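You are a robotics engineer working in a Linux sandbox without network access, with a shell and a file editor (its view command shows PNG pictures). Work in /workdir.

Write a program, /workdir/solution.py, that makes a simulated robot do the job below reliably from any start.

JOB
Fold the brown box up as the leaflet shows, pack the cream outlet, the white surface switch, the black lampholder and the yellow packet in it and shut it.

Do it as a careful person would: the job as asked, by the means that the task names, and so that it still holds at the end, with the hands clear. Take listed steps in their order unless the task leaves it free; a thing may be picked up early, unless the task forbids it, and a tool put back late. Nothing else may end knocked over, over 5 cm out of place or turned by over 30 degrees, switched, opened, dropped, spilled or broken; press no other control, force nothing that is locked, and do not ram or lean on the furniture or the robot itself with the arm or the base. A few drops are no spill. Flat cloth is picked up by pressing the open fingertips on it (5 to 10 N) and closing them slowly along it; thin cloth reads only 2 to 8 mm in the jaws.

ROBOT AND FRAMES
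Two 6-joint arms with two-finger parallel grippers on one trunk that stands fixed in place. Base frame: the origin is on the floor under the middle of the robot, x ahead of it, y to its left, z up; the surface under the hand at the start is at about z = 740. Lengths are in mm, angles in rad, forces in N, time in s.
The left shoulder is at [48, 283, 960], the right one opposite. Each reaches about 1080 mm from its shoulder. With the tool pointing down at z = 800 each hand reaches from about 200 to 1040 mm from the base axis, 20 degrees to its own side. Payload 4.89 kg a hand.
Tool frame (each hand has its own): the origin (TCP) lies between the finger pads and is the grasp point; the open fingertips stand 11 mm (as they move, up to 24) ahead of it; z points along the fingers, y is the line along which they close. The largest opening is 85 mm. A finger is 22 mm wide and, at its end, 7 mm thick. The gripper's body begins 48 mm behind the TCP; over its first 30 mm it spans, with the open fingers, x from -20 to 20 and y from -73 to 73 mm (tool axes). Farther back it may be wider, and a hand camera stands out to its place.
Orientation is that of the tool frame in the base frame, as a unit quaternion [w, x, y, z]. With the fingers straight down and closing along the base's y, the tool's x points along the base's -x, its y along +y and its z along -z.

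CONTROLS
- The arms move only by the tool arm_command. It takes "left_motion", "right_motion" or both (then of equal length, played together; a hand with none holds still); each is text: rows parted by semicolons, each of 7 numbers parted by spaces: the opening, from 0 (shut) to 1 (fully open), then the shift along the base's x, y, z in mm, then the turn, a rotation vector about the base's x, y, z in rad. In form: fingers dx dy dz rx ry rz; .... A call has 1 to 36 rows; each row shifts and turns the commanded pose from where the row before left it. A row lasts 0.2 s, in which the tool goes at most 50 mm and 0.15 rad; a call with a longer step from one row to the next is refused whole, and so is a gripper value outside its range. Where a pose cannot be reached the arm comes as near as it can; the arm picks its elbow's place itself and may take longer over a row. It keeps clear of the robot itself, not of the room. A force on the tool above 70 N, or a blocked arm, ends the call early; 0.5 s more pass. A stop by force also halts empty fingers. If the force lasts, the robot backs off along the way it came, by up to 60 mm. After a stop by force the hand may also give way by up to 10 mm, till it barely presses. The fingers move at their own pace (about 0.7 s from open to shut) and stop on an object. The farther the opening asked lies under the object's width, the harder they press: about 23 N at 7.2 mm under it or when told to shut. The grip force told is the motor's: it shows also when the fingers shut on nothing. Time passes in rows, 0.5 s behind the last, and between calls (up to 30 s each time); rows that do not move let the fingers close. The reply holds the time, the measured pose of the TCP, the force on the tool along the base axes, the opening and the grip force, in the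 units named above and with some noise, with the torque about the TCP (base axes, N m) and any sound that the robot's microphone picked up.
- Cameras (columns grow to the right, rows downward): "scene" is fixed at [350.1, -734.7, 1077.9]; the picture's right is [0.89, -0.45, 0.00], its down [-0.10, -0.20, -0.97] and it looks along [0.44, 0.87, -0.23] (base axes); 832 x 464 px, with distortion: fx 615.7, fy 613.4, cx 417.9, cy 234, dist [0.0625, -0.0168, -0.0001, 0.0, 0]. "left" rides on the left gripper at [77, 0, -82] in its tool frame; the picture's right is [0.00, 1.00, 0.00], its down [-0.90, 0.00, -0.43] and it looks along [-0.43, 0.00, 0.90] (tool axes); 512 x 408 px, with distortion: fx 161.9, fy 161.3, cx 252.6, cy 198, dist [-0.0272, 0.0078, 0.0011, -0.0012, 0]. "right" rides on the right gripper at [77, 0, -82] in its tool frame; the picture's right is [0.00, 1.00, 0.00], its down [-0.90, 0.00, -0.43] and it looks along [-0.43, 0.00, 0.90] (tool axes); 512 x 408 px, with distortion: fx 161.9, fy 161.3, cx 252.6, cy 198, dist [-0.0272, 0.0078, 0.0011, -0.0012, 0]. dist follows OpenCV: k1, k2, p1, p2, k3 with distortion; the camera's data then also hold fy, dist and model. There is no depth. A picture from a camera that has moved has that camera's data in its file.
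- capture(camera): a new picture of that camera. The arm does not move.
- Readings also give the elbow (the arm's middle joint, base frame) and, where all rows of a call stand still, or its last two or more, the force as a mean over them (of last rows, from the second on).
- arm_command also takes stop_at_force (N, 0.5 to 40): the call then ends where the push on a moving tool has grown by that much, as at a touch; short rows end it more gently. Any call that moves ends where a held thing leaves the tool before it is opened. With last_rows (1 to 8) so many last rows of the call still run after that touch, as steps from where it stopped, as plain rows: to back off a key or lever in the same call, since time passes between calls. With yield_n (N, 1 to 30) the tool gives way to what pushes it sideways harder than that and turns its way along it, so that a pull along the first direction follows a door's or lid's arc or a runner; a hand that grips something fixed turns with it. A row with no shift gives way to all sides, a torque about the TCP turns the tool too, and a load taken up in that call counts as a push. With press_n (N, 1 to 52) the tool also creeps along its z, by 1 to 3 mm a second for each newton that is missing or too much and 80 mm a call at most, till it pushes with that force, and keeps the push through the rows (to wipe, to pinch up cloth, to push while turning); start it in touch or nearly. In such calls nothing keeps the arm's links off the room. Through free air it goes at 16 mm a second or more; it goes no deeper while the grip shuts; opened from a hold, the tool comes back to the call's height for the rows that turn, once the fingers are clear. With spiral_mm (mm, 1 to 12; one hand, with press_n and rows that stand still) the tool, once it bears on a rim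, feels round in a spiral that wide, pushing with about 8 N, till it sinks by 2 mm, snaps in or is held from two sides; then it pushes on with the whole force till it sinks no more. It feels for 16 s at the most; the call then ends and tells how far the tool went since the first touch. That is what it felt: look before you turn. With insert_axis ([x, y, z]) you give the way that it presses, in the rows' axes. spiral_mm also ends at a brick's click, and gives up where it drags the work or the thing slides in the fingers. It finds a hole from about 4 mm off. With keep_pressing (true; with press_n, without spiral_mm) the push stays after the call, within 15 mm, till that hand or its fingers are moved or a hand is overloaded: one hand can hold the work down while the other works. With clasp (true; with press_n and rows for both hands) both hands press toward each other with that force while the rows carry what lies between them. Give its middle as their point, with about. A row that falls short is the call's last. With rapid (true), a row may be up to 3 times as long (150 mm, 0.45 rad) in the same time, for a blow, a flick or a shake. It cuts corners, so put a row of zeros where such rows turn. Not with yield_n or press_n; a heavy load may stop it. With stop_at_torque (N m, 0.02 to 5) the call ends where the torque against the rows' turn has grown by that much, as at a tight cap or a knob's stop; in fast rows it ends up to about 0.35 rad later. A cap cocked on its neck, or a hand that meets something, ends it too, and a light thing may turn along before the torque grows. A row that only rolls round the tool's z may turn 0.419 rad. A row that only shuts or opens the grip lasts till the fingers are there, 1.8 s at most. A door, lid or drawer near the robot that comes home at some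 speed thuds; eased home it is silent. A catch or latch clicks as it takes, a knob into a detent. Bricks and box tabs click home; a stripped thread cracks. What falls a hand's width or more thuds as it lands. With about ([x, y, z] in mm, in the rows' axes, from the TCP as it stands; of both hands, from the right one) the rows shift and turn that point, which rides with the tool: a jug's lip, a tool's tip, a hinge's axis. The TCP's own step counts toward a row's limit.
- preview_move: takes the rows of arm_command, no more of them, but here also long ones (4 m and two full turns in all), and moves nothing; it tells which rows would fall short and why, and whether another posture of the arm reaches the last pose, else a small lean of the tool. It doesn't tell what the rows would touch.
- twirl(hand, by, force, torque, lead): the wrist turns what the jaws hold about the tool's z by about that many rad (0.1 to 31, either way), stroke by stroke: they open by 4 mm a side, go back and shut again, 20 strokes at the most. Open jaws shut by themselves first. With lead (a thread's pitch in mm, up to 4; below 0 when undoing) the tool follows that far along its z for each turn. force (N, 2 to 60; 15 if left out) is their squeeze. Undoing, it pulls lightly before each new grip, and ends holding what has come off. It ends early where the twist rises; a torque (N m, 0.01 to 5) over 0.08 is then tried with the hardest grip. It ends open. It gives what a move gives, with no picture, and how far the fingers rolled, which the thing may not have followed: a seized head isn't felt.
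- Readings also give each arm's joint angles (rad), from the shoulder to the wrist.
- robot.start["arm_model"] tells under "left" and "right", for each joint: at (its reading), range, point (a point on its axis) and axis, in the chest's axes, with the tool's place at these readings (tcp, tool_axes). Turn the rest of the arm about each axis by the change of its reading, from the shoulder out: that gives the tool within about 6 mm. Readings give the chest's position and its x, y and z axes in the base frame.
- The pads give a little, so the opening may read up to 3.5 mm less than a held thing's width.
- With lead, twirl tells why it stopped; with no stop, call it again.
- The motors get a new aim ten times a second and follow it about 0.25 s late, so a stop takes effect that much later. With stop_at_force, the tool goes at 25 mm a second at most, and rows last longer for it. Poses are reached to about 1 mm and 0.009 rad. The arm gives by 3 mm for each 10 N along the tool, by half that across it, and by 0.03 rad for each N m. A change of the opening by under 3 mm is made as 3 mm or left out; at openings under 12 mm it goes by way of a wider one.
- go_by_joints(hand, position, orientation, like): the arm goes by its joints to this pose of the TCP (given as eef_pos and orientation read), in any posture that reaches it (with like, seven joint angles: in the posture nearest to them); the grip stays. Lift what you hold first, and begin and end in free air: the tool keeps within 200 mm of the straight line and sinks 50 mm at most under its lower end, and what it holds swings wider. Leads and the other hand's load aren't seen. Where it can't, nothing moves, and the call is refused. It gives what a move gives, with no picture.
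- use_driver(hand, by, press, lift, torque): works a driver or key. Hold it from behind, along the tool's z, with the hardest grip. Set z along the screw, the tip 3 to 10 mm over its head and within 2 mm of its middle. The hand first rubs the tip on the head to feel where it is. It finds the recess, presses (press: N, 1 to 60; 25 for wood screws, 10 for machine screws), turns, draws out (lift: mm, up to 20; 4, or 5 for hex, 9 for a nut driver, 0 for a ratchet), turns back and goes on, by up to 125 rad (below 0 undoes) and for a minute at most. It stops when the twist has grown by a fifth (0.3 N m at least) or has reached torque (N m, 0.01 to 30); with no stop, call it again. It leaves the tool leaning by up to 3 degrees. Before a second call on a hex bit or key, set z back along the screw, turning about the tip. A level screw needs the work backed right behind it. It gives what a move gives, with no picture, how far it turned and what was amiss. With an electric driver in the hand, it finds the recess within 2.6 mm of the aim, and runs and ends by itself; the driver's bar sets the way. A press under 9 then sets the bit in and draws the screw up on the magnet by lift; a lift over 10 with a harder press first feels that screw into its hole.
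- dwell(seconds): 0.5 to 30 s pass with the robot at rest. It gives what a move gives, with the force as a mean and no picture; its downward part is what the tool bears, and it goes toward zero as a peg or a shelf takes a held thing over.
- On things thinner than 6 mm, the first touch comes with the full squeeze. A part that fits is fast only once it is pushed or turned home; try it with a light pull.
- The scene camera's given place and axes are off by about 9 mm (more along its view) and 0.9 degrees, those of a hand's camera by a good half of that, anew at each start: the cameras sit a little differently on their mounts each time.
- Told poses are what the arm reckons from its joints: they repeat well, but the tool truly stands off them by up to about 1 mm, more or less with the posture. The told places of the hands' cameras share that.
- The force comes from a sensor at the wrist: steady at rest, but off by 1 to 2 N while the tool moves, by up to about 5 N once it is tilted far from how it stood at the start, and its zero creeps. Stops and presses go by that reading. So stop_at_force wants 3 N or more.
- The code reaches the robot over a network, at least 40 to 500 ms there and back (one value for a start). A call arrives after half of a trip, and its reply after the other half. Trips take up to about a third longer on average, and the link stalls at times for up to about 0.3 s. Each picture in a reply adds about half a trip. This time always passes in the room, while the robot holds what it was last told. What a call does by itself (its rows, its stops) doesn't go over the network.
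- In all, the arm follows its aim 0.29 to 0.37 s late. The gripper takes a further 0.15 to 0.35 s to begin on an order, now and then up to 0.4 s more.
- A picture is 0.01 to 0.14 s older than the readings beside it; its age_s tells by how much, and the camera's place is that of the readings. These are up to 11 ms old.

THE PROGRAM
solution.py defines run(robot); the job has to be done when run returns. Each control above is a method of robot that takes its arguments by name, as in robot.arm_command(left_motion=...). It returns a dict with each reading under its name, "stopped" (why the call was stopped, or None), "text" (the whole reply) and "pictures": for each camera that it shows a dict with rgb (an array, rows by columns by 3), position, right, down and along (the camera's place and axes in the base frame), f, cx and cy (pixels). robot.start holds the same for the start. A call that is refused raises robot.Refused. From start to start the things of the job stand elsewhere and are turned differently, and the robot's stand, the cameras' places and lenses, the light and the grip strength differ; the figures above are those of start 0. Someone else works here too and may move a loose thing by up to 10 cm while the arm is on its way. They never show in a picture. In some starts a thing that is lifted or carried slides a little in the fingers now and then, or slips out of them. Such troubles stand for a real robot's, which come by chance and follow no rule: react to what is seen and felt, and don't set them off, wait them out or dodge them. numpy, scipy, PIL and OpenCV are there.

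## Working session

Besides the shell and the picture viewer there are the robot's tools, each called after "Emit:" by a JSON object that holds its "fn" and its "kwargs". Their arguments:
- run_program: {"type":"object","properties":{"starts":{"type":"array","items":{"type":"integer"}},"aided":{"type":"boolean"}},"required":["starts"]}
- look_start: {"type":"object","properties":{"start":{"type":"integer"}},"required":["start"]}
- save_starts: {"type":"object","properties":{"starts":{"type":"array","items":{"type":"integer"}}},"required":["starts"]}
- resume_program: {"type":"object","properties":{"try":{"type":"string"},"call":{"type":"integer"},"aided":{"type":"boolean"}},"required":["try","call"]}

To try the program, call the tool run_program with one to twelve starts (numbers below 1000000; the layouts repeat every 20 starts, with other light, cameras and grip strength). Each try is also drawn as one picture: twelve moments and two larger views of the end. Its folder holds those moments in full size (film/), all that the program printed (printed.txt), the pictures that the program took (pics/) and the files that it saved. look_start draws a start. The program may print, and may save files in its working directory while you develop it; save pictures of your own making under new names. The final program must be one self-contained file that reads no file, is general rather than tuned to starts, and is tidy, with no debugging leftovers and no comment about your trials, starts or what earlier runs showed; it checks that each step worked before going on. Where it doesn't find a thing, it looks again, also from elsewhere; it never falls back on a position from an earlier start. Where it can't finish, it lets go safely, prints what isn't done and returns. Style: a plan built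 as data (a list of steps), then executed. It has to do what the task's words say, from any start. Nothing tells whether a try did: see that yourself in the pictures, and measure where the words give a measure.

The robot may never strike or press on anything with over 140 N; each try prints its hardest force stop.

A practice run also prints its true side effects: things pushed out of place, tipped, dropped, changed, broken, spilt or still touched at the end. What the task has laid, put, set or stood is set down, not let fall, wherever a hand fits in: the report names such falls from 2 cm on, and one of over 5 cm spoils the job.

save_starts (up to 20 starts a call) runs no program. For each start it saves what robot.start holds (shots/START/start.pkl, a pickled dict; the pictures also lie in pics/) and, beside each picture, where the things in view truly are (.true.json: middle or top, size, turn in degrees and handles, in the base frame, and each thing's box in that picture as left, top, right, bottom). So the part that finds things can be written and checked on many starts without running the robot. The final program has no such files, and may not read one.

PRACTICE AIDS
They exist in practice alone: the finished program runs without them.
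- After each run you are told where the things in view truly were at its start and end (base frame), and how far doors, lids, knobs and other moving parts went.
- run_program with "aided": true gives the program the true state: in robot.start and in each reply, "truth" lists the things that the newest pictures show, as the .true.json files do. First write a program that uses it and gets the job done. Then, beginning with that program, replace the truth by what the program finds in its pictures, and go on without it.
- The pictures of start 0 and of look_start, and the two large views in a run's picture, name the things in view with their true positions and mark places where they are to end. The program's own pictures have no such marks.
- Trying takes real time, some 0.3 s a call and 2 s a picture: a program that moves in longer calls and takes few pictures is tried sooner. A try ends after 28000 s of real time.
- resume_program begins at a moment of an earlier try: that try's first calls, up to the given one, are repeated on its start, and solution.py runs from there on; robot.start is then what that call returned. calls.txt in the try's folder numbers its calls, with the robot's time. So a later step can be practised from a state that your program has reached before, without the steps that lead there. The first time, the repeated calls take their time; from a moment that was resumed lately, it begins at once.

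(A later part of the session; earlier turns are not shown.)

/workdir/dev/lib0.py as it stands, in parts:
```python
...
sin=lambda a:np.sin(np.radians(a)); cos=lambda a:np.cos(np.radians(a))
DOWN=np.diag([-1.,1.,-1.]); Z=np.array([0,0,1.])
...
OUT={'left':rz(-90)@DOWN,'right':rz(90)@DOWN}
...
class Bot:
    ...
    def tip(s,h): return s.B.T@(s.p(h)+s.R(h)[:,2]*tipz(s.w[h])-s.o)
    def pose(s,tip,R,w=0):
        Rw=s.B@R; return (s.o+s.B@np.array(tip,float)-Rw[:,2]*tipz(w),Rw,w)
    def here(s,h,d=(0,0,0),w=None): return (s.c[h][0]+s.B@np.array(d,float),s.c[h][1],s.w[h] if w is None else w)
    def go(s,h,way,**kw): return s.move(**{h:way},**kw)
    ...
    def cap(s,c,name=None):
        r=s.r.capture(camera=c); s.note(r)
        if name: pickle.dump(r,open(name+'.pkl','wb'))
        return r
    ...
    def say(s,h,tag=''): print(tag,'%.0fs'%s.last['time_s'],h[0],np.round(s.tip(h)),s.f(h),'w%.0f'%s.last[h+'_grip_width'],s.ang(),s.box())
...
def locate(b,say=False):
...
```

```bash
cd /workdir && ls dev runs && cat dev/lib0.py
```

```text
dev:
e1.py
fit0.py
lib0.py
viz.py

runs:
002_start0
003_start0
004_start0
005_start0
006_start0
007_start0
008_start0
009_start0
010_start0
011_start10
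011_start20
012_start0
013_start0
014_start0
import numpy as np, time, json, pickle
from scipy.spatial.transform import Rotation as Rot, Slerp
np.set_printoptions(precision=1, suppress=True, linewidth=200)
def quat2R(q): return Rot.from_quat([q[1],q[2],q[3],q[0]]).as_matrix()
def rot(axis,deg):
    a=np.array(axis,float); return Rot.from_rotvec(a/np.linalg.norm(a)*np.radians(deg)).as_matrix()
rx=lambda d:rot([1,0,0],d); ry=lambda d:rot([0,1,0],d); rz=lambda d:rot([0,0,1],d)
sin=lambda a:np.sin(np.radians(a)); cos=lambda a:np.cos(np.radians(a))
DOWN=np.diag([-1.,1.,-1.]); Z=np.array([0,0,1.])
H=('left','right'); SG={'left':1,'right':-1}; OTHER={'left':'right','right':'left'}
OUT={'left':rz(-90)@DOWN,'right':rz(90)@DOWN}
def tipz(w): return float(np.interp(w,[0,13,26,42,51,68,85],[24,24.3,23.8,22.2,20.7,16.8,10.9]))
SH={'front wall':'F','wall top':'T','inner wall':'I','left side':'Ls','right side':'Rs','left front ear':'Lf','right front ear':'Rf','left back ear':'Lb','right back ear':'Rb','back wall':'B','lid':'lid','left lid wing':'Lw','right lid wing':'Rw','lid flap':'flap'}
class Bot:
    def __init__(s,robot):
        s.r=robot; s.last=robot.start; s.T={}
        s.w={h:(0 if s.last[h+'_grip_width']<1 else min(85,s.last[h+'_grip_width'])) for h in H}
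        s.c={}; s.sync(); s.o=np.array([719,238.8,740.]); s.B=rz(-8.36); s.note(s.last)
    def note(s,r):
        s.fresh={t['name']:t for t in r.get('truth',[])}; s.T.update(s.fresh)
    def sync(s,hs=H):
        for h in hs: s.c[h]=(s.p(h),s.R(h))
    def p(s,h): return np.array(s.last[h+'_eef_pos'],float)
    def R(s,h): return quat2R(s.last[h+'_orientation'])
    def f(s,h): return s.B.T@np.array(s.last[h+'_ft_force'],float)
    def tip(s,h): return s.B.T@(s.p(h)+s.R(h)[:,2]*tipz(s.w[h])-s.o)
    def pose(s,tip,R,w=0):
        Rw=s.B@R; return (s.o+s.B@np.array(tip,float)-Rw[:,2]*tipz(w),Rw,w)
    def here(s,h,d=(0,0,0),w=None): return (s.c[h][0]+s.B@np.array(d,float),s.c[h][1],s.w[h] if w is None else w)
    def go(s,h,way,**kw): return s.move(**{h:way},**kw)
    def move(s,left=None,right=None,step=45,turn=0.14,hold=0,**kw):
        P={h:(w if isinstance(w,list) else [w]) for h,w in zip(H,(left,right)) if w is not None}
        m=max(len(w) for w in P.values()); rows={h:[] for h in P}
        for i in range(m):
            D={}; n=1
            for h,w in P.items():
                p,R,g=w[min(i,len(w)-1)]; p0,R0=s.c[h]
                D[h]=(p-p0,Rot.from_matrix(R@R0.T).as_rotvec(),g); s.c[h]=(p,R); s.w[h]=g
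                n=int(max(n,np.ceil(np.linalg.norm(D[h][0])/step),np.ceil(np.linalg.norm(D[h][1])/turn)))
            for h,(d,rv,g) in D.items(): rows[h]+=[' '.join('%.5f'%v for v in [g/85,*(d/n),*(rv/n)])]*n
        for h in P: rows[h]+=['%.5f 0 0 0 0 0 0'%(s.w[h]/85)]*hold
        N=len(rows[h])
        for k in range(0,N,36):
            s.last=s.r.arm_command(**{h+'_motion':';'.join(rows[h][k:k+36]) for h in P},**kw); s.note(s.last)
            for l in s.last['text'].split('\n'):
                if not l.startswith(('time_s','left_','right_','chest','left joints','right joints','stopped')): print('  >',l[:200])
            if s.last['stopped']:
                if 'as was asked' not in s.last['stopped'] and 'left the tool' not in s.last['stopped']: print('STOP',s.last['stopped'][:200])
                s.sync(P); break
        if 'press_n' in kw: s.sync(P)
        for h in P:
            if np.linalg.norm(s.f(h))<2 and np.linalg.norm(s.p(h)-s.c[h][0])>1.3: s.sync([h])
        return s.last
    def dwell(s,t=0.5):
        s.last=s.r.dwell(seconds=t); s.note(s.last)
        for l in s.last['text'].split('\n'):
            if 'sound' in l: print('  >',l[:200])
    def cap(s,c,name=None):
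        r=s.r.capture(camera=c); s.note(r)
        if name: pickle.dump(r,open(name+'.pkl','wb'))
        return r
    def ang(s): return ' '.join('%s=%.0f'%(v,s.fresh['brown box '+n]['now']) for n,v in SH.items() if abs(s.fresh.get('brown box '+n,{}).get('now',0))>1.5)
    def box(s): t=s.T['brown box']; return '%s y%.0f t%s'%(np.round(s.B.T@(np.array(t['centre'])-s.o)),t['yaw']+90-np.degrees(np.arctan2(s.B[1,0],s.B[0,0])),t['tilt'])
    def say(s,h,tag=''): print(tag,'%.0fs'%s.last['time_s'],h[0],np.round(s.tip(h)),s.f(h),'w%.0f'%s.last[h+'_grip_width'],s.ang(),s.box())
PIV={'front wall':(-81.7,0),'back wall':(81.5,0),'left side':(0,91.4),'right side':(0,-91.4)}
def locate(b,say=False):
    T=b.fresh if 'brown box' in b.fresh else b.T
    t=T['brown box']; A=[np.radians(t['yaw']+90)]; C=[t['centre'][:2]]
    for n,s in (('front wall',1),('back wall',-1)):
        if 'brown box '+n in T: a=T['brown box '+n]['axis']; A.append(np.arctan2(-s*a[0],s*a[1]))
    a=np.angle(np.mean(np.exp(1j*np.array([x for x in A if abs(np.angle(np.exp(1j*(x-A[0]))))<0.03])))); B=rz(np.degrees(a))
    for n,p in PIV.items():
        if 'brown box '+n in T: C.append(np.array(T['brown box '+n]['pivot'][:2])-B[:2,:2]@p)
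    b.o=np.array([*np.mean(C,0),740.]); b.B=B
    if say: print('box',b.o[:2],'%.1f'%np.degrees(a))
def hold(b,h,xy,R,n=35,w=60):
    b.go(h,b.pose([*xy,12],R,w))
    b.go(h,b.pose([*xy,-5],R,w),step=2,stop_at_force=5)
    b.go(h,b.here(h),hold=5,press_n=n,keep_pressing=True); locate(b)
def up(b,h,z=90):
    for i in range(3):
        b.sync([h]); b.go(h,b.here(h,[0,0,z-b.tip(h)[2]]))
        if abs(b.tip(h)[2]-z)<15: break
def slide(b,h,at,xy,heading):
    b.go(h,[b.pose([*at,90],DOWN,85),b.pose([*at,10],DOWN,85)])
    b.go(h,b.pose([*at,-5],DOWN,85),step=2,stop_at_force=5)
    b.go(h,b.here(h),hold=3,press_n=10); z=b.tip(h)[2]
    b.o=np.array([*xy,740]); b.B=rz(heading)
    b.go(h,b.pose([*at,z],DOWN,85),step=10,turn=0.03,press_n=10); up(b,h); locate(b,True)
def lift(b,h,hinge,out,L,R,half=11,upto=50):
    hinge=np.array([*hinge,0.]); out=np.array([*out,0.])
    b.go(h,b.pose(hinge+out*(L+half+9)+Z*8,R))
    b.go(h,b.pose(hinge+out*(L+half+9)-Z*5,R),step=2,stop_at_force=4); z=b.tip(h)[2]
    b.go(h,b.pose(hinge+out*(L+half-8)+Z*z,R),step=1,stop_at_force=4)
    e=(b.tip(h)-hinge)@out
    P=lambda a,d,dz=0:b.pose(hinge+out*(e-d-L*(1-cos(a)))+Z*(z+dz+L*sin(a)),R)
    b.go(h,[P(a,d) for a,d in [(0,5.5),(0,5.5),(4,5.5),(8,5.5),(14,5.5),(19,5.5),(22,5.5),(22,-5),(1,-4),(1,0)]],step=5)
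    b.go(h,[P(a,d,-5) for a,d in [(7,4),(14,4.5),(20,4),(30,3),(40,2),(upto,1)]],step=5)
    print('lift z%.1f e%.1f'%(z,e-L-half),b.f(h))
def arc(b,hinge,out,L,R,a0,a1,half=11,r=35):
    hinge=np.array([*hinge,0.]); out=np.array([*out,0.]); W=[]
    for a in np.linspace(a0,a1,int(abs(a1-a0)/10)+2):
        s,c=sin(a),cos(a)
        W.append(b.pose(hinge+out*((L if a<90 else r)*c+half+1.3*s)+Z*max(1,min(L*s-10,r*s+1)),R))
    return W
def swap(b,holder,xy,wxy,WR=None,HR=None,w=60,ww=0):
    W=OTHER[holder]; HR=OUT[holder] if HR is None else HR; WR=OUT[W] if WR is None else WR
    for h in H:
        if b.tip(h)[2]<80: up(b,h)
    locate(b)
    b.move(**{holder:b.pose([*xy,90],HR,w),W:b.pose([*wxy,90],WR,ww)})
    hold(b,holder,xy,HR,w=w)
def side(b,h,a=136):
    s=SG[h]; R=OUT[h]
    lift(b,h,[0,91.4*s],[0,s],48.9,R); b.cap(h)
    b.go(h,arc(b,[0,91.4*s],[0,s],48.9,R,50,a)); b.dwell(12); b.say(h,'side')
    b.go(h,arc(b,[0,91.4*s],[0,s],48.9,R,a,60)); b.say(h); up(b,h)
def ear(b,h,e,w=18):
    s=SG[h]; P=lambda x,y,z=9,w=50:b.pose([e*x,s*y,z],DOWN,w)
    b.go(h,[P(122,155,90),P(122,155)])
    b.go(h,[P(122,118),P(114,100)],step=12); b.say(h)
    b.go(h,[P(100,88),P(85,84.5)],step=12); b.say(h)
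    b.go(h,[P(56,84.5)],step=12); b.say(h)
    b.go(h,P(56,84.5,w=w),hold=4); b.dwell(2); b.say(h,'ear')
    b.go(h,P(56,84.5),hold=4); b.go(h,P(75,84.5,90),step=20); b.say(h)
```

```bash
cd /workdir && cat dev/e1.py && cat dev/viz.py && cat dev/fit0.py && tail -5 runs/014_start0/calls.txt && ls runs/014_start0 runs/014_start0/pics
```

```text
def run(robot):
    b=Bot(robot); locate(b); b.cap('left'); locate(b)
    ear(b,'left',-1); ear(b,'left',1)
    swap(b,'left',(0,55),(-115,-150),DOWN,ww=50)
    ear(b,'right',-1); ear(b,'right',1)
    swap(b,'right',(45,-30),(-200,0),HR=rz(135)@DOWN,w=30)
    b.cap('left'); b.cap('scene'); b.say('left')
import numpy as np, cv2, pickle
def project(c,P):
    d=np.asarray(P,float)-c['position']
    z=d@c['along']; x=d@c['right']/z; y=d@c['down']/z
    k1,k2,p1,p2,k3=c['dist']; r2=x*x+y*y; k=1+r2*(k1+r2*(k2+r2*k3))
    xd=x*k+2*p1*x*y+p2*(r2+2*x*x); yd=y*k+p1*(r2+2*y*y)+2*p2*x*y
    return np.stack([c['cx']+c['f']*xd,c['cy']+c['fy']*yd],-1)
def rect(c,o,X,Y,xr,yr,s=3):
    xs=np.arange(xr[0],xr[1],1/s); ys=np.arange(yr[1],yr[0],-1/s)
    P=o+xs[None,:,None]*X+ys[:,None,None]*Y
    uv=project(c,P).astype(np.float32)
    return cv2.remap(c['rgb'],uv[...,0],uv[...,1],cv2.INTER_CUBIC)
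def grid(im,xr,yr,s,st=20):
    im=im.copy()
    for x in range(int(np.ceil(xr[0]/st))*st,xr[1],st):
        u=int((x-xr[0])*s); cv2.line(im,(u,0),(u,8),(255,255,255),1); cv2.putText(im,str(x),(u-10,20),0,0.33,(255,255,255),1)
        for y in range(int(np.ceil(yr[0]/st))*st,yr[1],st): cv2.circle(im,(u,int((yr[1]-y)*s)),1,(255,0,0),-1)
    for y in range(int(np.ceil(yr[0]/st))*st,yr[1],st):
        v=int((yr[1]-y)*s); cv2.putText(im,str(y),(2,v+3),0,0.33,(255,255,255),1)
    return im
def save(n,im): cv2.imwrite(n,im[...,::-1])
import sys; sys.path.insert(0,'dev')
from viz import *
from scipy.spatial.transform import Rotation as Rot
from scipy.optimize import least_squares
from scipy.ndimage import map_coordinates, gaussian_filter
np.set_printoptions(precision=2,suppress=True,linewidth=200)
C=[pickle.load(open('runs/003_start0/blank%d.pkl'%i,'rb'))['pictures']['left'] for i in range(11)]
half=np.array([(-186,0),(-186,33),(-189,35),(-189,66),(-186,68),(-186,86),(-137.5,89.5),(-131,89.5),(-131,94),(-137,94),(-137,129),(-117,139.5),(-79,139.5),(-79,141),(79,141),(79,139.5),(115,139.5),(134,129),(134,94),(130.5,93),(130.5,87.5),(137,87.5),(140,99),(152,112),(168,122),(185,128),(261,128),(277,87.5),(283.5,87.5),(283.5,82),(324,70),(324,0)],float)
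def corr(c,e):
    A=np.array([c['right'],c['down'],c['along']]).T
    A2=A@Rot.from_rotvec(e[3:6]*0.01).as_matrix()
    d=dict(c); d['position']=c['position']+A@e[:3]; d['right'],d['down'],d['along']=A2.T
    return d
def W(P,b):
    a=b[2]*0.01; return np.c_[b[0]+P[:,0]*np.cos(a)-P[:,1]*np.sin(a),b[1]+P[:,0]*np.sin(a)+P[:,1]*np.cos(a),np.full(len(P),742.4)]
def samples(h):
    S=[]
    for sg in(1,-1):
        for i in range(len(h)-1):
            L=np.linalg.norm(h[i+1]-h[i])
            if L<12: continue
            for t in np.arange(4,L-3.9,4)/L: S.append((i,t,sg))
    return np.array(S)
S=samples(half); I=S[:,0].astype(int)
def pts(h):
    P=h[I]*(1-S[:,1:2])+h[I+1]*S[:,1:2]; T=h[I+1]-h[I]; T/=np.linalg.norm(T,axis=1)[:,None]; N=np.c_[-T[:,1],T[:,0]]
    m=np.c_[np.ones(len(P)),S[:,2]]; return P*m,N*m
F=[]
for c in C:
    im=c['rgb'].astype(float); F.append((gaussian_filter(im[...,0],0.5),im.max(2)))
x=np.r_[0,0,12,0,0,0,719,238,np.radians(-8.4)*100]; off=np.zeros(len(half)*2)
for it,rng in enumerate([10,7,4,3,3,3,3]):
    h=half+off.reshape(-1,2); P,N=pts(h); obs=[]
    ts=np.arange(-rng-3,rng+3.01,0.25)
    for c,(f,mx) in zip(C,F):
        cc=corr(c,x[:6]); Q=(P[:,None]+N[:,None]*ts[None,:,None])
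        uv=project(cc,W(Q.reshape(-1,2),x[6:9])).reshape(len(P),-1,2)
        ok=(uv[...,0].min(1)>3)&(uv[...,0].max(1)<508)&(uv[...,1].min(1)>3)&(uv[...,1].max(1)<235)
        v=map_coordinates(f,[uv[...,1],uv[...,0]],order=1); m=map_coordinates(mx,[uv[...,1],uv[...,0]],order=1)
        g=v[:,:-8]-v[:,8:]; k=g.argmax(1); ok&=(g.max(1)>15)&(m.min(1)>70)
        uvk=uv[np.arange(len(P)),k+4]
        obs.append((np.where(ok)[0],uvk[ok]))
    def res(z):
        o=z[9:] if it>2 else off
        h=half+o.reshape(-1,2); P,N=pts(h); r=[]
        for c,(ix,uvk) in zip(C,obs):
            cc=corr(c,z[:6]); u=project(cc,W(P[ix],z[6:9])); u2=project(cc,W(P[ix]+np.c_[-N[ix,1],N[ix,0]],z[6:9])); t=u2-u; t/=np.linalg.norm(t,axis=1)[:,None]
            r.append((uvk-u)[:,0]*t[:,1]-(uvk-u)[:,1]*t[:,0])
        return np.r_[np.concatenate(r),o*0.1,(z[6]-719)*3]
    s=least_squares(res,np.r_[x,off] if it>2 else x,loss='soft_l1',f_scale=0.4); x=s.x[:9]
    if it>2: off=s.x[9:]
    print(it,x,np.median(abs(s.fun)),len(s.fun))
print(np.round(half+off.reshape(-1,2),1).tolist())
pickle.dump(x,open('my/x0.pkl','wb'))
a=x[8]*.01; X=np.array([np.cos(a),np.sin(a),0]); Y=np.array([-X[1],X[0],0]); o=np.array([x[6],x[7],742.4])
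ims=[rect(corr(C[i],x),o,X,Y,r,(-150,150),3) for i,r in[(1,(-200,-60)),(2,(-60,50)),(3,(50,170)),(4,(170,250)),(10,(250,335))]]
save('my/blank.png',grid(np.hstack(ims),(-200,335),(-150,150),3,10 if 0 else 20))
82 184.9 s arm_command
83 187.1 s arm_command
84 189.7 s arm_command
85 189.8 s capture
86 189.9 s capture
runs/014_start0:
calls.txt
film
film.png
pics
printed.txt
solution.py

runs/014_start0/pics:
055_left.json
055_left.png
111_left.json
111_left.png
112_scene.json
112_scene.png
```

View /workdir/runs/014_start0/film.png

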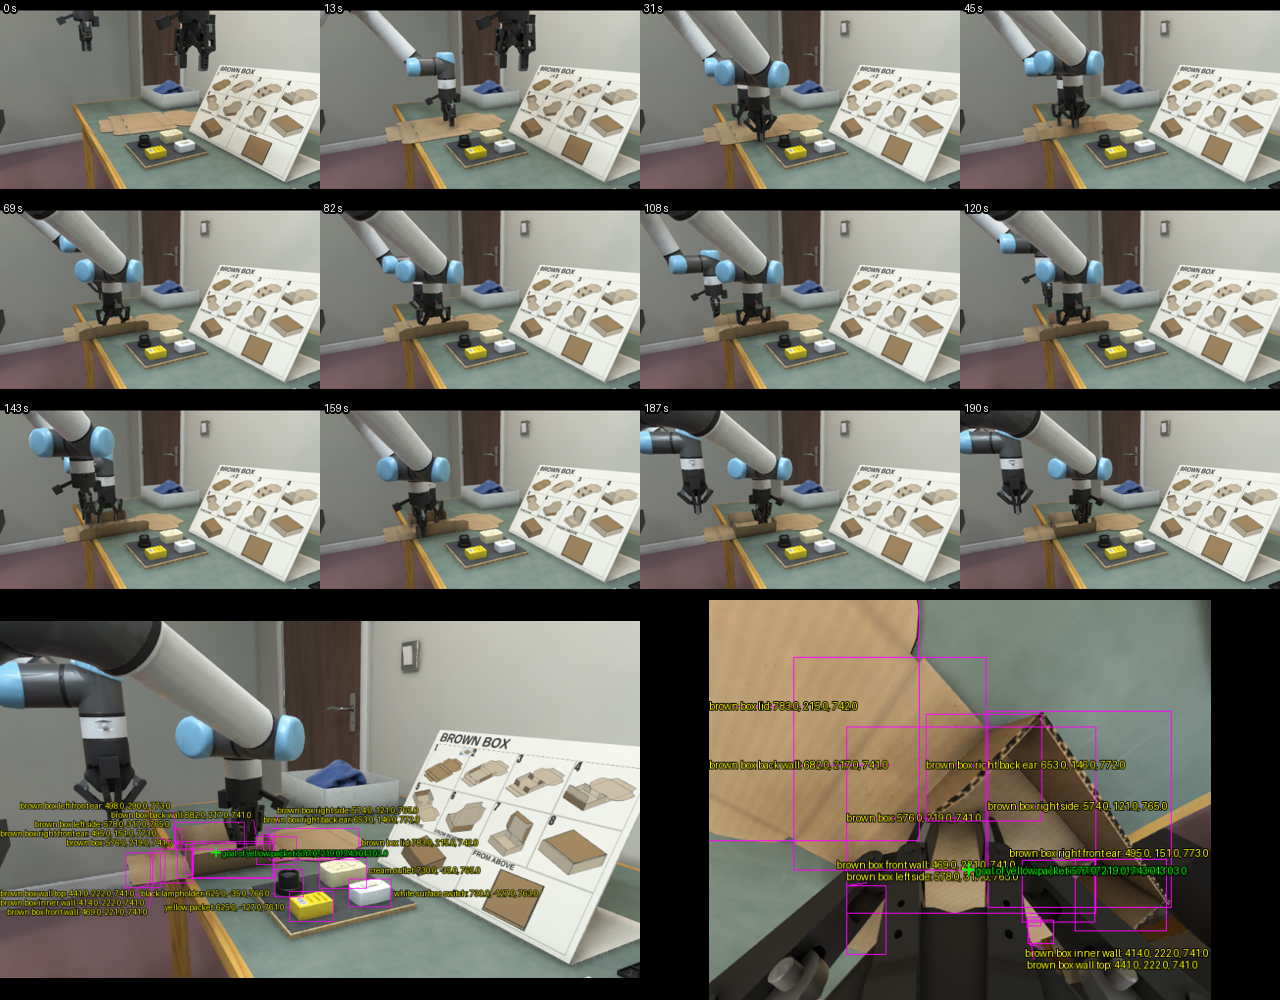

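```bash
cd /workdir && cat runs/014_start0/printed.txt | tail -30; python -c "
import pickle
s=pickle.load(open('shots/0/start.pkl','rb'));print(s.keys())
import json
for t in json.load(open('shots/0/pics/000_left.true.json')) if isinstance(json.load(open('shots/0/pics/000_left.true.json')),list) else [json.load(open('shots/0/pics/000_left.true.json'))]: print(t)
" | cut -c1-400; ls shots/0 shots/0/pics
```

```text
 110s l [-114.  100.   10.] [-0.4  1.4  0. ] w50 Ls=92 Rs=81 Lf=48 [0. 1. 1.] y0 t0
 111s l [-85.  85.   9.] [-0.7  0.6  0.6] w50 Ls=91 Rs=81 Lf=99 [0. 1. 1.] y0 t0
 113s l [-56.  85.   9.] [-0.5 -0.1  0.9] w50 Ls=82 Rs=81 Lf=136 [0. 1. 1.] y0 t0
ear 117s l [-55.  86.   9.] [0.4 2.9 0.7] w17 Ls=90 Rs=81 Lf=158 [0. 1. 1.] y0 t0
 120s l [-75.  85.  90.] [ 0.2 -0.1 -0.1] w50 Ls=75 Rs=81 Lf=90 [0. 1. 1.] y0 t0
 124s l [115. 100.  10.] [0.6 1.1 0.6] w50 Ls=92 Rs=81 Lf=89 Lb=48 [0. 1. 1.] y0 t0
 126s l [85. 85.  8.] [1.3 0.3 0.3] w50 Ls=92 Rs=81 Lf=89 Lb=101 [0. 1. 1.] y0 t0
 127s l [56. 84.  8.] [ 1.  -0.5  0. ] w50 Ls=83 Rs=81 Lf=89 Lb=136 [0. 1. 1.] y0 t0
ear 132s l [55. 86.  9.] [1.6 2.3 0.2] w19 Ls=90 Rs=81 Lf=89 Lb=156 [0. 1. 1.] y0 t0
 135s l [74. 84. 89.] [-0.   0.1 -0.5] w50 Ls=75 Rs=81 Lf=89 Lb=89 [0. 1. 1.] y0 t0
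 151s r [-115. -100.    9.] [-0.5 -1.2 -0.1] w50 Ls=75 Rs=93 Lf=89 Rf=46 Lb=88 [-0. -0.  1.] y0 t0
 154s r [-85. -84.   9.] [-0.9  0.1  0.5] w50 Ls=75 Rs=92 Lf=89 Rf=99 Lb=88 [-0. -0.  1.] y0 t0
 155s r [-56. -84.   8.] [-1.   0.2  0.1] w50 Ls=75 Rs=82 Lf=89 Rf=136 Lb=88 [-0. -0.  1.] y0 t0
ear 159s r [-56. -84.   8.] [ 0.9 -1.2  0.1] w19 Ls=75 Rs=89 Lf=89 Rf=155 Lb=88 [-0. -0.  1.] y0 t0
 163s r [-75. -85.  90.] [ 0.3  0.3 -0.2] w50 Ls=75 Rs=74 Lf=89 Rf=89 Lb=88 [-0. -0.  1.] y0 t0
 167s r [ 114. -100.    9.] [ 0.5 -1.3 -0.1] w50 Ls=75 Rs=92 Lf=89 Rf=88 Lb=88 Rb=49 [-0. -0.  1.] y0 t0
 168s r [ 85. -84.   9.] [ 1.1 -0.5  0. ] w50 Ls=75 Rs=91 Lf=89 Rf=88 Lb=88 Rb=101 [-0. -0.  1.] y0 t0
 170s r [ 56. -84.   8.] [ 0.6 -0.3  0. ] w51 Ls=75 Rs=82 Lf=89 Rf=88 Lb=88 Rb=137 [-0. -0.  1.] y0 t0
ear 174s r [ 55. -84.   9.] [ 0.2 -1.7  0.6] w18 Ls=75 Rs=90 Lf=89 Rf=88 Lb=88 Rb=156 [-0. -0.  1.] y0 t0
 178s r [ 74. -84.  90.] [ 0.3  0.1 -0.5] w50 Ls=75 Rs=75 Lf=89 Rf=88 Lb=88 Rb=89 [ 1. -0.  1.] y0 t0
 190s l [-200.    0.   90.] [0.4 0.1 0.3] w0 Ls=75 Rs=75 Lf=89 Rf=88 Lb=88 Rb=89 [0. 0. 1.] y0 t0
dict_keys(['stopped', 'text', 'time_s', 'left_eef_pos', 'left_orientation', 'left_ft_force', 'left_torque', 'left_grip_width', 'left_grasp_force', 'left_joint angles', 'left_elbow', 'right_eef_pos', 'right_orientation', 'right_ft_force', 'right_torque', 'right_grip_width', 'right_grasp_force', 'right_joint angles', 'right_elbow', 'chest position', 'chest axes', 'pictures', 'arm_model'])
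{'time_s': 0.0, 'things': [{'name': 'brown box', 'centre': [719.0, 238.0, 741.0], 'size': [183.0, 163.0, 3.0], 'yaw': -98.0, 'tilt': 0, 'foot_top_z': [740.0, 743.0], 'box': [218, 197, 286, 249]}, {'name': 'cream outlet', 'centre': [730.0, -35.0, 765.0], 'size': [56.0, 76.0, 31.0], 'yaw': -90.0, 'tilt': 0, 'foot_top_z': [750.0, 781.0], 'box': [142, 220, 170, 246]}, {'name': 'brown box inside', 'top
shots/0:
pics
start.pkl

shots/0/pics:
000_left.json
000_left.png
000_left.true.json
000_right.json
000_right.png
000_right.true.json
000_scene.json
000_scene.png
000_scene.true.json
```

```bash
cd /workdir && cat > dev/e2.py <<'EOF'
def run(robot):
    b=Bot(robot); locate(b); b.cap('scene'); locate(b,True); h='left'; R=OUT[h]
    b.go('right',b.here('right'),hold=3,press_n=35,keep_pressing=True)
    b.say('right')
    L=102.6; hx=-81.7; half=7
    b.go(h,b.pose([hx-L-half-12,0,8],R)); b.go(h,b.pose([hx-L-half-12,0,-1],R),step=2,stop_at_force=4); z=b.tip(h)[2]
    b.go(h,b.pose([hx-L-half+8,0,z],R),step=1,stop_at_force=4); b.say(h,'touch'); e=b.tip(h)[0]
    P=lambda a,d,dz=0:b.pose([e+d+L*(1-cos(a)),0,z+dz+L*sin(a)],R)
    b.go(h,[P(a,d) for a,d in [(0,3),(0,3),(4,3),(8,3),(14,3)]],step=5); b.say(h)
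    b.go(h,[P(a,d,dz) for a,d,dz in [(20,3,0),(30,3,-3),(40,2,-6),(50,0,-10)]],step=5); b.say(h)
    for a in (65,80,88):
        b.go(h,b.pose([hx-88*cos(a)-10,0,88*sin(a)],R),step=8); b.say(h)
    b.cap('scene'); b.cap('right'); b.cap('left')
EOF
cat dev/lib0.py dev/e2.py > solution.py
```

```text
(no output)
```

Emit:
{"fn": "resume_program", "kwargs": {"try": "014_start0", "call": 86, "aided": true}}

```text
start 0: the program ran to its end; ended at 210 s after 13 calls; force stops 0; side effects: set box is still touched; picture: runs/015_start0/film.png
truly, at the start (base frame, mm): brown box middle [719.0, 238.0, 741.0], turned -98.0 degrees; cream outlet middle [730.0, -35.0, 765.0], turned -90.0 degrees; brown box inside top [721.0, 238.0, 743.0], turned -98.0 degrees; white surface switch middle [730.0, -127.0, 763.0], turned -90.0 degrees; black lampholder middle [625.0, -35.0, 766.0], turned -90.0 degrees; yellow packet middle [625.0, -127.0, 761.0], turned -90.0 degrees; small black board middle [680.0, -80.0, 745.0], turned -90.0 degrees; brown box inner wall middle [559.0, 262.0, 741.0], turned to -0.0 degrees (shut 90.0, open 0.0); card box leaflet middle [946.0, -180.0, 873.0], turned -88.0 degrees; brown box wall top middle [586.0, 258.0, 741.0], turned to -0.0 degrees (shut 90.0, open 0.0); brown box front wall middle [614.0, 254.0, 741.0], turned to -0.0 degrees (shut 90.0, open 0.0); brown box right front ear middle [596.0, 139.0, 741.0], turned to -0.0 degrees (shut 90.0, open 0.0); brown box left front ear middle [630.0, 368.0, 741.0], turned to -0.0 degrees (shut 90.0, open 0.0); white face plate middle [790.0, -495.0, 757.0], turned -90.0 degrees; brown box right side middle [702.0, 123.0, 741.0], turned to 0.0 degrees (shut 90.0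, open 0.0); brown box left side middle [736.0, 353.0, 741.0], turned to 0.0 degrees (shut 90.0, open 0.0)
truly, at the end (base frame, mm): brown box middle [577.0, 219.0, 741.0], turned -91.0 degrees; cream outlet middle [730.0, -35.0, 765.0], turned -90.0 degrees; brown box inside top [578.0, 219.0, 743.0], turned -91.0 degrees; white surface switch middle [730.0, -127.0, 763.0], turned -90.0 degrees; black lampholder middle [625.0, -35.0, 766.0], turned -90.0 degrees; yellow packet middle [625.0, -127.0, 761.0], turned -90.0 degrees; brown box right back ear middle [654.0, 147.0, 772.0], turned to 89.2 degrees (shut 90.0, open 0.0); brown box back wall middle [683.0, 217.0, 741.0], turned to 0.0 degrees (shut 90.0, open 0.0); brown box right side middle [575.0, 121.0, 765.0], turned to 74.9 degrees (shut 90.0, open 0.0); brown box left back ear middle [657.0, 289.0, 772.0], turned to 88.5 degrees (shut 90.0, open 0.0); brown box right front ear middle [496.0, 151.0, 773.0], turned to 88.5 degrees (shut 90.0, open 0.0); brown box left front ear middle [500.0, 290.0, 773.0], turned to 89.4 degrees (shut 90.0, open 0.0); brown box front wall middle [470.0, 222.0, 742.0], turned to 1.9 degrees (shut 90.0, open 0.0); brown box wall top middle [442.0, 222.0, 743.0], turned to -1.6 degrees (shut 90.0, open 0.0); brown box inner wall middle [415.0, 223.0, 743.0], turned to -1.3 degrees (shut 90.0, open 0.0); brown box left side middle [579.0, 317.0, 765.0], turned to 75.2 degrees (shut 90.0, open 0.0)
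truly, parts that move: brown box inner wall turns from 90 (shut) to 0 (open) degrees: -0 at the start, -1.3 to 5.4 on the way, -1.3 at the end; brown box wall top turns from 90 (shut) to 0 (open) degrees: -0 at the start, -1.6 to 6.1 on the way, -1.6 at the end; brown box front wall turns from 90 (shut) to 0 (open) degrees: -0 at the start, -0 to 8.1 on the way, 1.9 at the end; brown box right front ear turns from 90 (shut) to 0 (open) degrees: -0 at the start, -1.1 to 154.6 on the way, 88.5 at the end; brown box left front ear turns from 90 (shut) to 0 (open) degrees: -0 at the start, -0.9 to 157.6 on the way, 89.4 at the end; brown box right side turns from 90 (shut) to 0 (open) degrees: 0 at the start, 0 to 92.6 on the way, 74.9 at the end; brown box left side turns from 90 (shut) to 0 (open) degrees: 0 at the start, 0 to 92 on the way, 75.2 at the end; brown box right back ear turns from 90 (shut) to 0 (open) degrees: -1.1 at the start, -1.1 to 156.2 on the way, 89.2 at the end
box [575.6 219.2] -1.1
 192s r [ 46. -29.   2.] [-3.8 -2.3 32.2] w35 Ls=75 Rs=75 Lf=89 Rf=88 Lb=88 Rb=89 [ 0. -0.  1.] y0 t0
touch 199s l [-190.    0.   -1.] [-0.7  0.3 -0.1] w0 Ls=75 Rs=75 Lf=89 Rf=88 Lb=88 Rb=89 [ 0. -0.  1.] y0 t0
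 202s l [-186.    0.   24.] [-4.9  1.7  0. ] w0 F=8 T=6 I=5 Ls=75 Rs=75 Lf=89 Rf=88 Lb=88 Rb=89 [ 0. -0.  1.] y0 t0
 206s l [-153.    1.   67.] [ 0.1 -0.4 -0.4] w0 F=2 T=-2 Ls=75 Rs=75 Lf=89 Rf=88 Lb=88 Rb=89 [ 1. -0.  1.] y0 t0
 207s l [-129.    0.   80.] [ 0.1  0.1 -0.2] w0 F=2 T=-2 Ls=75 Rs=75 Lf=89 Rf=88 Lb=88 Rb=89 [ 1. -0.  1.] y0 t0
 209s l [-106.    1.   86.] [ 0.1 -0.1  0.5] w0 F=2 T=-2 Ls=75 Rs=75 Lf=89 Rf=88 Lb=88 Rb=89 [ 1. -0.  1.] y0 t0
 210s l [-95.  -0.  89.] [-0.2 -0.   0. ] w0 F=2 T=-2 Ls=75 Rs=75 Lf=89 Rf=88 Lb=88 Rb=89 [ 1. -0.  1.] y0 t0
```

```bash
cd /workdir && cat > dev/e2.py <<'EOF'
def run(robot):
    b=Bot(robot); locate(b); b.cap('scene'); locate(b,True); h='left'; R=DOWN
    b.go('right',b.here('right'),hold=3,press_n=35,keep_pressing=True)
    L=102.6; hx=-81.7; half=11
    b.go(h,b.pose([hx-L-half-12,0,30],R));b.go(h,b.pose([hx-L-half-12,0,8],R)); b.go(h,b.pose([hx-L-half-12,0,-1],R),step=2,stop_at_force=4); z=b.tip(h)[2]
    b.go(h,b.pose([hx-L-half+8,0,z],R),step=1,stop_at_force=4); b.say(h,'touch'); e=b.tip(h)[0]
    ax=list(b.B[:,0])
    b.go(h,b.here(h),hold=4,press_n=8,insert_axis=ax); b.say(h,'press')
    for i in range(6):
        z=b.tip(h)[2]; dz=8; dx=np.sqrt(L*L-z*z)-np.sqrt(L*L-(z+dz)**2)
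        b.go(h,b.here(h,[dx,0,dz]),step=2,press_n=8 if i<3 else 6,insert_axis=ax); b.say(h)
    b.cap('scene'); b.cap('right'); b.cap('left')
EOF
cat dev/lib0.py dev/e2.py > solution.py
```

```text
(no output)
```

Emit:
{"fn": "resume_program", "kwargs": {"try": "014_start0", "call": 86, "aided": true}}

```text
start 0: the program ran to its end; ended at 214 s after 16 calls; force stops 0; side effects: set box is still touched; set box inner is still touched; picture: runs/016_start0/film.png
truly, at the start (base frame, mm): brown box middle [719.0, 238.0, 741.0], turned -98.0 degrees; cream outlet middle [730.0, -35.0, 765.0], turned -90.0 degrees; brown box inside top [721.0, 238.0, 743.0], turned -98.0 degrees; white surface switch middle [730.0, -127.0, 763.0], turned -90.0 degrees; black lampholder middle [625.0, -35.0, 766.0], turned -90.0 degrees; yellow packet middle [625.0, -127.0, 761.0], turned -90.0 degrees; small black board middle [680.0, -80.0, 745.0], turned -90.0 degrees; brown box inner wall middle [559.0, 262.0, 741.0], turned to -0.0 degrees (shut 90.0, open 0.0); card box leaflet middle [946.0, -180.0, 873.0], turned -88.0 degrees; brown box wall top middle [586.0, 258.0, 741.0], turned to -0.0 degrees (shut 90.0, open 0.0); brown box front wall middle [614.0, 254.0, 741.0], turned to -0.0 degrees (shut 90.0, open 0.0); brown box right front ear middle [596.0, 139.0, 741.0], turned to -0.0 degrees (shut 90.0, open 0.0); brown box left front ear middle [630.0, 368.0, 741.0], turned to -0.0 degrees (shut 90.0, open 0.0); white face plate middle [790.0, -495.0, 757.0], turned -90.0 degrees; brown box right side middle [702.0, 123.0, 741.0], turned to 0.0 degrees (shut 90.0, open 0.0); brown box left side middle [736.0, 353.0, 741.0], turned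 to 0.0 degrees (shut 90.0, open 0.0)
truly, at the end (base frame, mm): brown box middle [577.0, 219.0, 741.0], turned -91.0 degrees; cream outlet middle [730.0, -35.0, 765.0], turned -90.0 degrees; brown box inside top [579.0, 219.0, 743.0], turned -91.0 degrees; white surface switch middle [730.0, -127.0, 763.0], turned -90.0 degrees; black lampholder middle [625.0, -35.0, 766.0], turned -90.0 degrees; yellow packet middle [625.0, -127.0, 761.0], turned -90.0 degrees; brown box inner wall middle [424.0, 222.0, 774.0], turned to 8.6 degrees (shut 90.0, open 0.0); brown box right back ear middle [654.0, 147.0, 772.0], turned to 89.2 degrees (shut 90.0, open 0.0); brown box back wall middle [684.0, 217.0, 741.0], turned to 0.0 degrees (shut 90.0, open 0.0); brown box wall top middle [446.0, 222.0, 758.0], turned to 9.8 degrees (shut 90.0, open 0.0); brown box right side middle [575.0, 122.0, 765.0], turned to 74.9 degrees (shut 90.0, open 0.0); brown box front wall middle [472.0, 222.0, 749.0], turned to 18.2 degrees (shut 90.0, open 0.0); brown box right front ear middle [497.0, 151.0, 773.0], turned to 88.5 degrees (shut 90.0, open 0.0); brown box left front ear middle [500.0, 290.0, 773.0], turned to 89.4 degrees (shut 90.0, open 0.0); brown box left side middle [579.0, 317.0, 765.0], turned to 75.2 degrees (shut 90.0, open 0.0); brown box lid middle [785.0, 215.0, 742.0], turned to -0.0 degrees (shut 90.0, open 0.0)
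truly, parts that move: brown box inner wall turns from 90 (shut) to 0 (open) degrees: -0 at the start, -0.5 to 8.6 on the way, 8.6 at the end; brown box wall top turns from 90 (shut) to 0 (open) degrees: -0 at the start, -0.9 to 9.8 on the way, 9.8 at the end; brown box front wall turns from 90 (shut) to 0 (open) degrees: -0 at the start, -0 to 18.2 on the way, 18.2 at the end; brown box right front ear turns from 90 (shut) to 0 (open) degrees: -0 at the start, -0 to 88.5 on the way, 88.5 at the end; brown box left front ear turns from 90 (shut) to 0 (open) degrees: -0 at the start, -0 to 89.4 on the way, 89.4 at the end; brown box right side turns from 90 (shut) to 0 (open) degrees: 0 at the start, 0 to 74.9 on the way, 74.9 at the end; brown box left side turns from 90 (shut) to 0 (open) degrees: 0 at the start, 0 to 75.2 on the way, 75.2 at the end; brown box right back ear turns from 90 (shut) to 0 (open) degrees: 89.2 at the start, 89.2 to 89.2 on the way, 89.2 at the end
box [575.6 219.2] -1.1
touch 202s l [-195.    0.   -1.] [ 0.2 -0.4  0.1] w0 Ls=75 Rs=75 Lf=89 Rf=88 Rb=89 [ 0. -0.  1.] y0 t0
press 204s l [-194.    0.   -2.] [-7.7 -0.6  0.6] w0 Ls=75 Rs=75 Lf=89 Rf=88 Rb=89 [ 0. -0.  1.] y0 t0
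 205s l [-194.    0.    6.] [-8.2 -1.4 -0.5] w0 F=3 Ls=75 Rs=75 Lf=89 Rf=88 Rb=89 [ 1. -0.  1.] y0 t0
 207s l [-193.    1.   14.] [-7.1  1.4  0. ] w0 F=5 T=3 I=3 Ls=75 Rs=75 Lf=89 Rf=88 Rb=89 [ 1. -0.  1.] y0 t0
 209s l [-191.    0.   22.] [-6.   1.8  0.1] w0 F=7 T=5 I=5 Ls=75 Rs=75 Lf=89 Rf=88 Rb=89 [ 1. -0.  1.] y0 t0
 210s l [-189.    0.   31.] [-3.3 -0.1 -0.6] w0 F=11 T=7 I=6 Ls=75 Rs=75 Lf=89 Rf=88 Rb=89 [ 1. -0.  1.] y0 t0
 212s l [-185.    0.   38.] [-4.4  0.2  0. ] w0 F=14 T=9 I=8 Ls=75 Rs=75 Lf=89 Rf=88 Rb=89 [ 1. -0.  1.] y0 t0
 214s l [-182.    0.   46.] [-2.8  0.3 -0.1] w0 F=18 T=10 I=9 Ls=75 Rs=75 Lf=89 Rf=88 Rb=89 [ 1. -0.  1.] y0 t0
```

```bash
cd /workdir && cat >> dev/lib0.py <<'EOF'
def lift2(b,h,hinge,out,L,R,half=11,d=5,a1=26,a2=55,drop=10):
    hinge=np.array([*hinge,0.]); out=np.array([*out,0.])
    b.go(h,[b.pose(hinge+out*(L+half+10)+Z*30,R),b.pose(hinge+out*(L+half+10)+Z*8,R)])
    b.go(h,b.pose(hinge+out*(L+half+10)-Z*2,R),step=2,stop_at_force=4); z=b.tip(h)[2]
    b.go(h,b.pose(hinge+out*(L+half-8)+Z*z,R),step=1,stop_at_force=4)
    e=(b.tip(h)-hinge)@out
    P=lambda a,d,dz=0:b.pose(hinge+out*(e-d-L*(1-cos(a)))+Z*(z+dz+L*sin(a)),R)
    b.go(h,[P(0,d),P(0,d)]+[P(a,d) for a in np.linspace(0,a1,6)[1:]],step=5); b.say(h,'stage1')
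    b.go(h,[P(a1,-4-L*(1-cos(a1))),P(1,-4),P(1,0)],step=10); b.say(h,'rest')
    a0=np.degrees(drop/L)
    b.go(h,[P(a0,d,-drop)]+[P(a,d,-drop) for a in np.linspace(a0,a2,8)],step=5); b.say(h,'stage2')
EOF
cat > dev/e2.py <<'EOF'
def run(robot):
    b=Bot(robot); locate(b); b.cap('scene'); locate(b,True); h='left'; R=DOWN
    b.go('right',b.here('right'),hold=3,press_n=35,keep_pressing=True)
    L=102.6; hx=-81.7; half=11
    lift2(b,h,(hx,0),(-1,0),L,R,d=4,a1=30,a2=50)
    for a in (65,80,88):
        b.go(h,b.pose([hx-80*cos(a)-12,0,80*sin(a)],R),step=8); b.say(h)
    b.cap('scene')
    b.go(h,b.pose([-190,0,60],R)); b.say(h)
    b.go(h,b.pose([-200,0,60],OUT[h],40)); b.say(h)
    b.cap('scene')
EOF
cat dev/lib0.py dev/e2.py > solution.py
```

```text
(no output)
```

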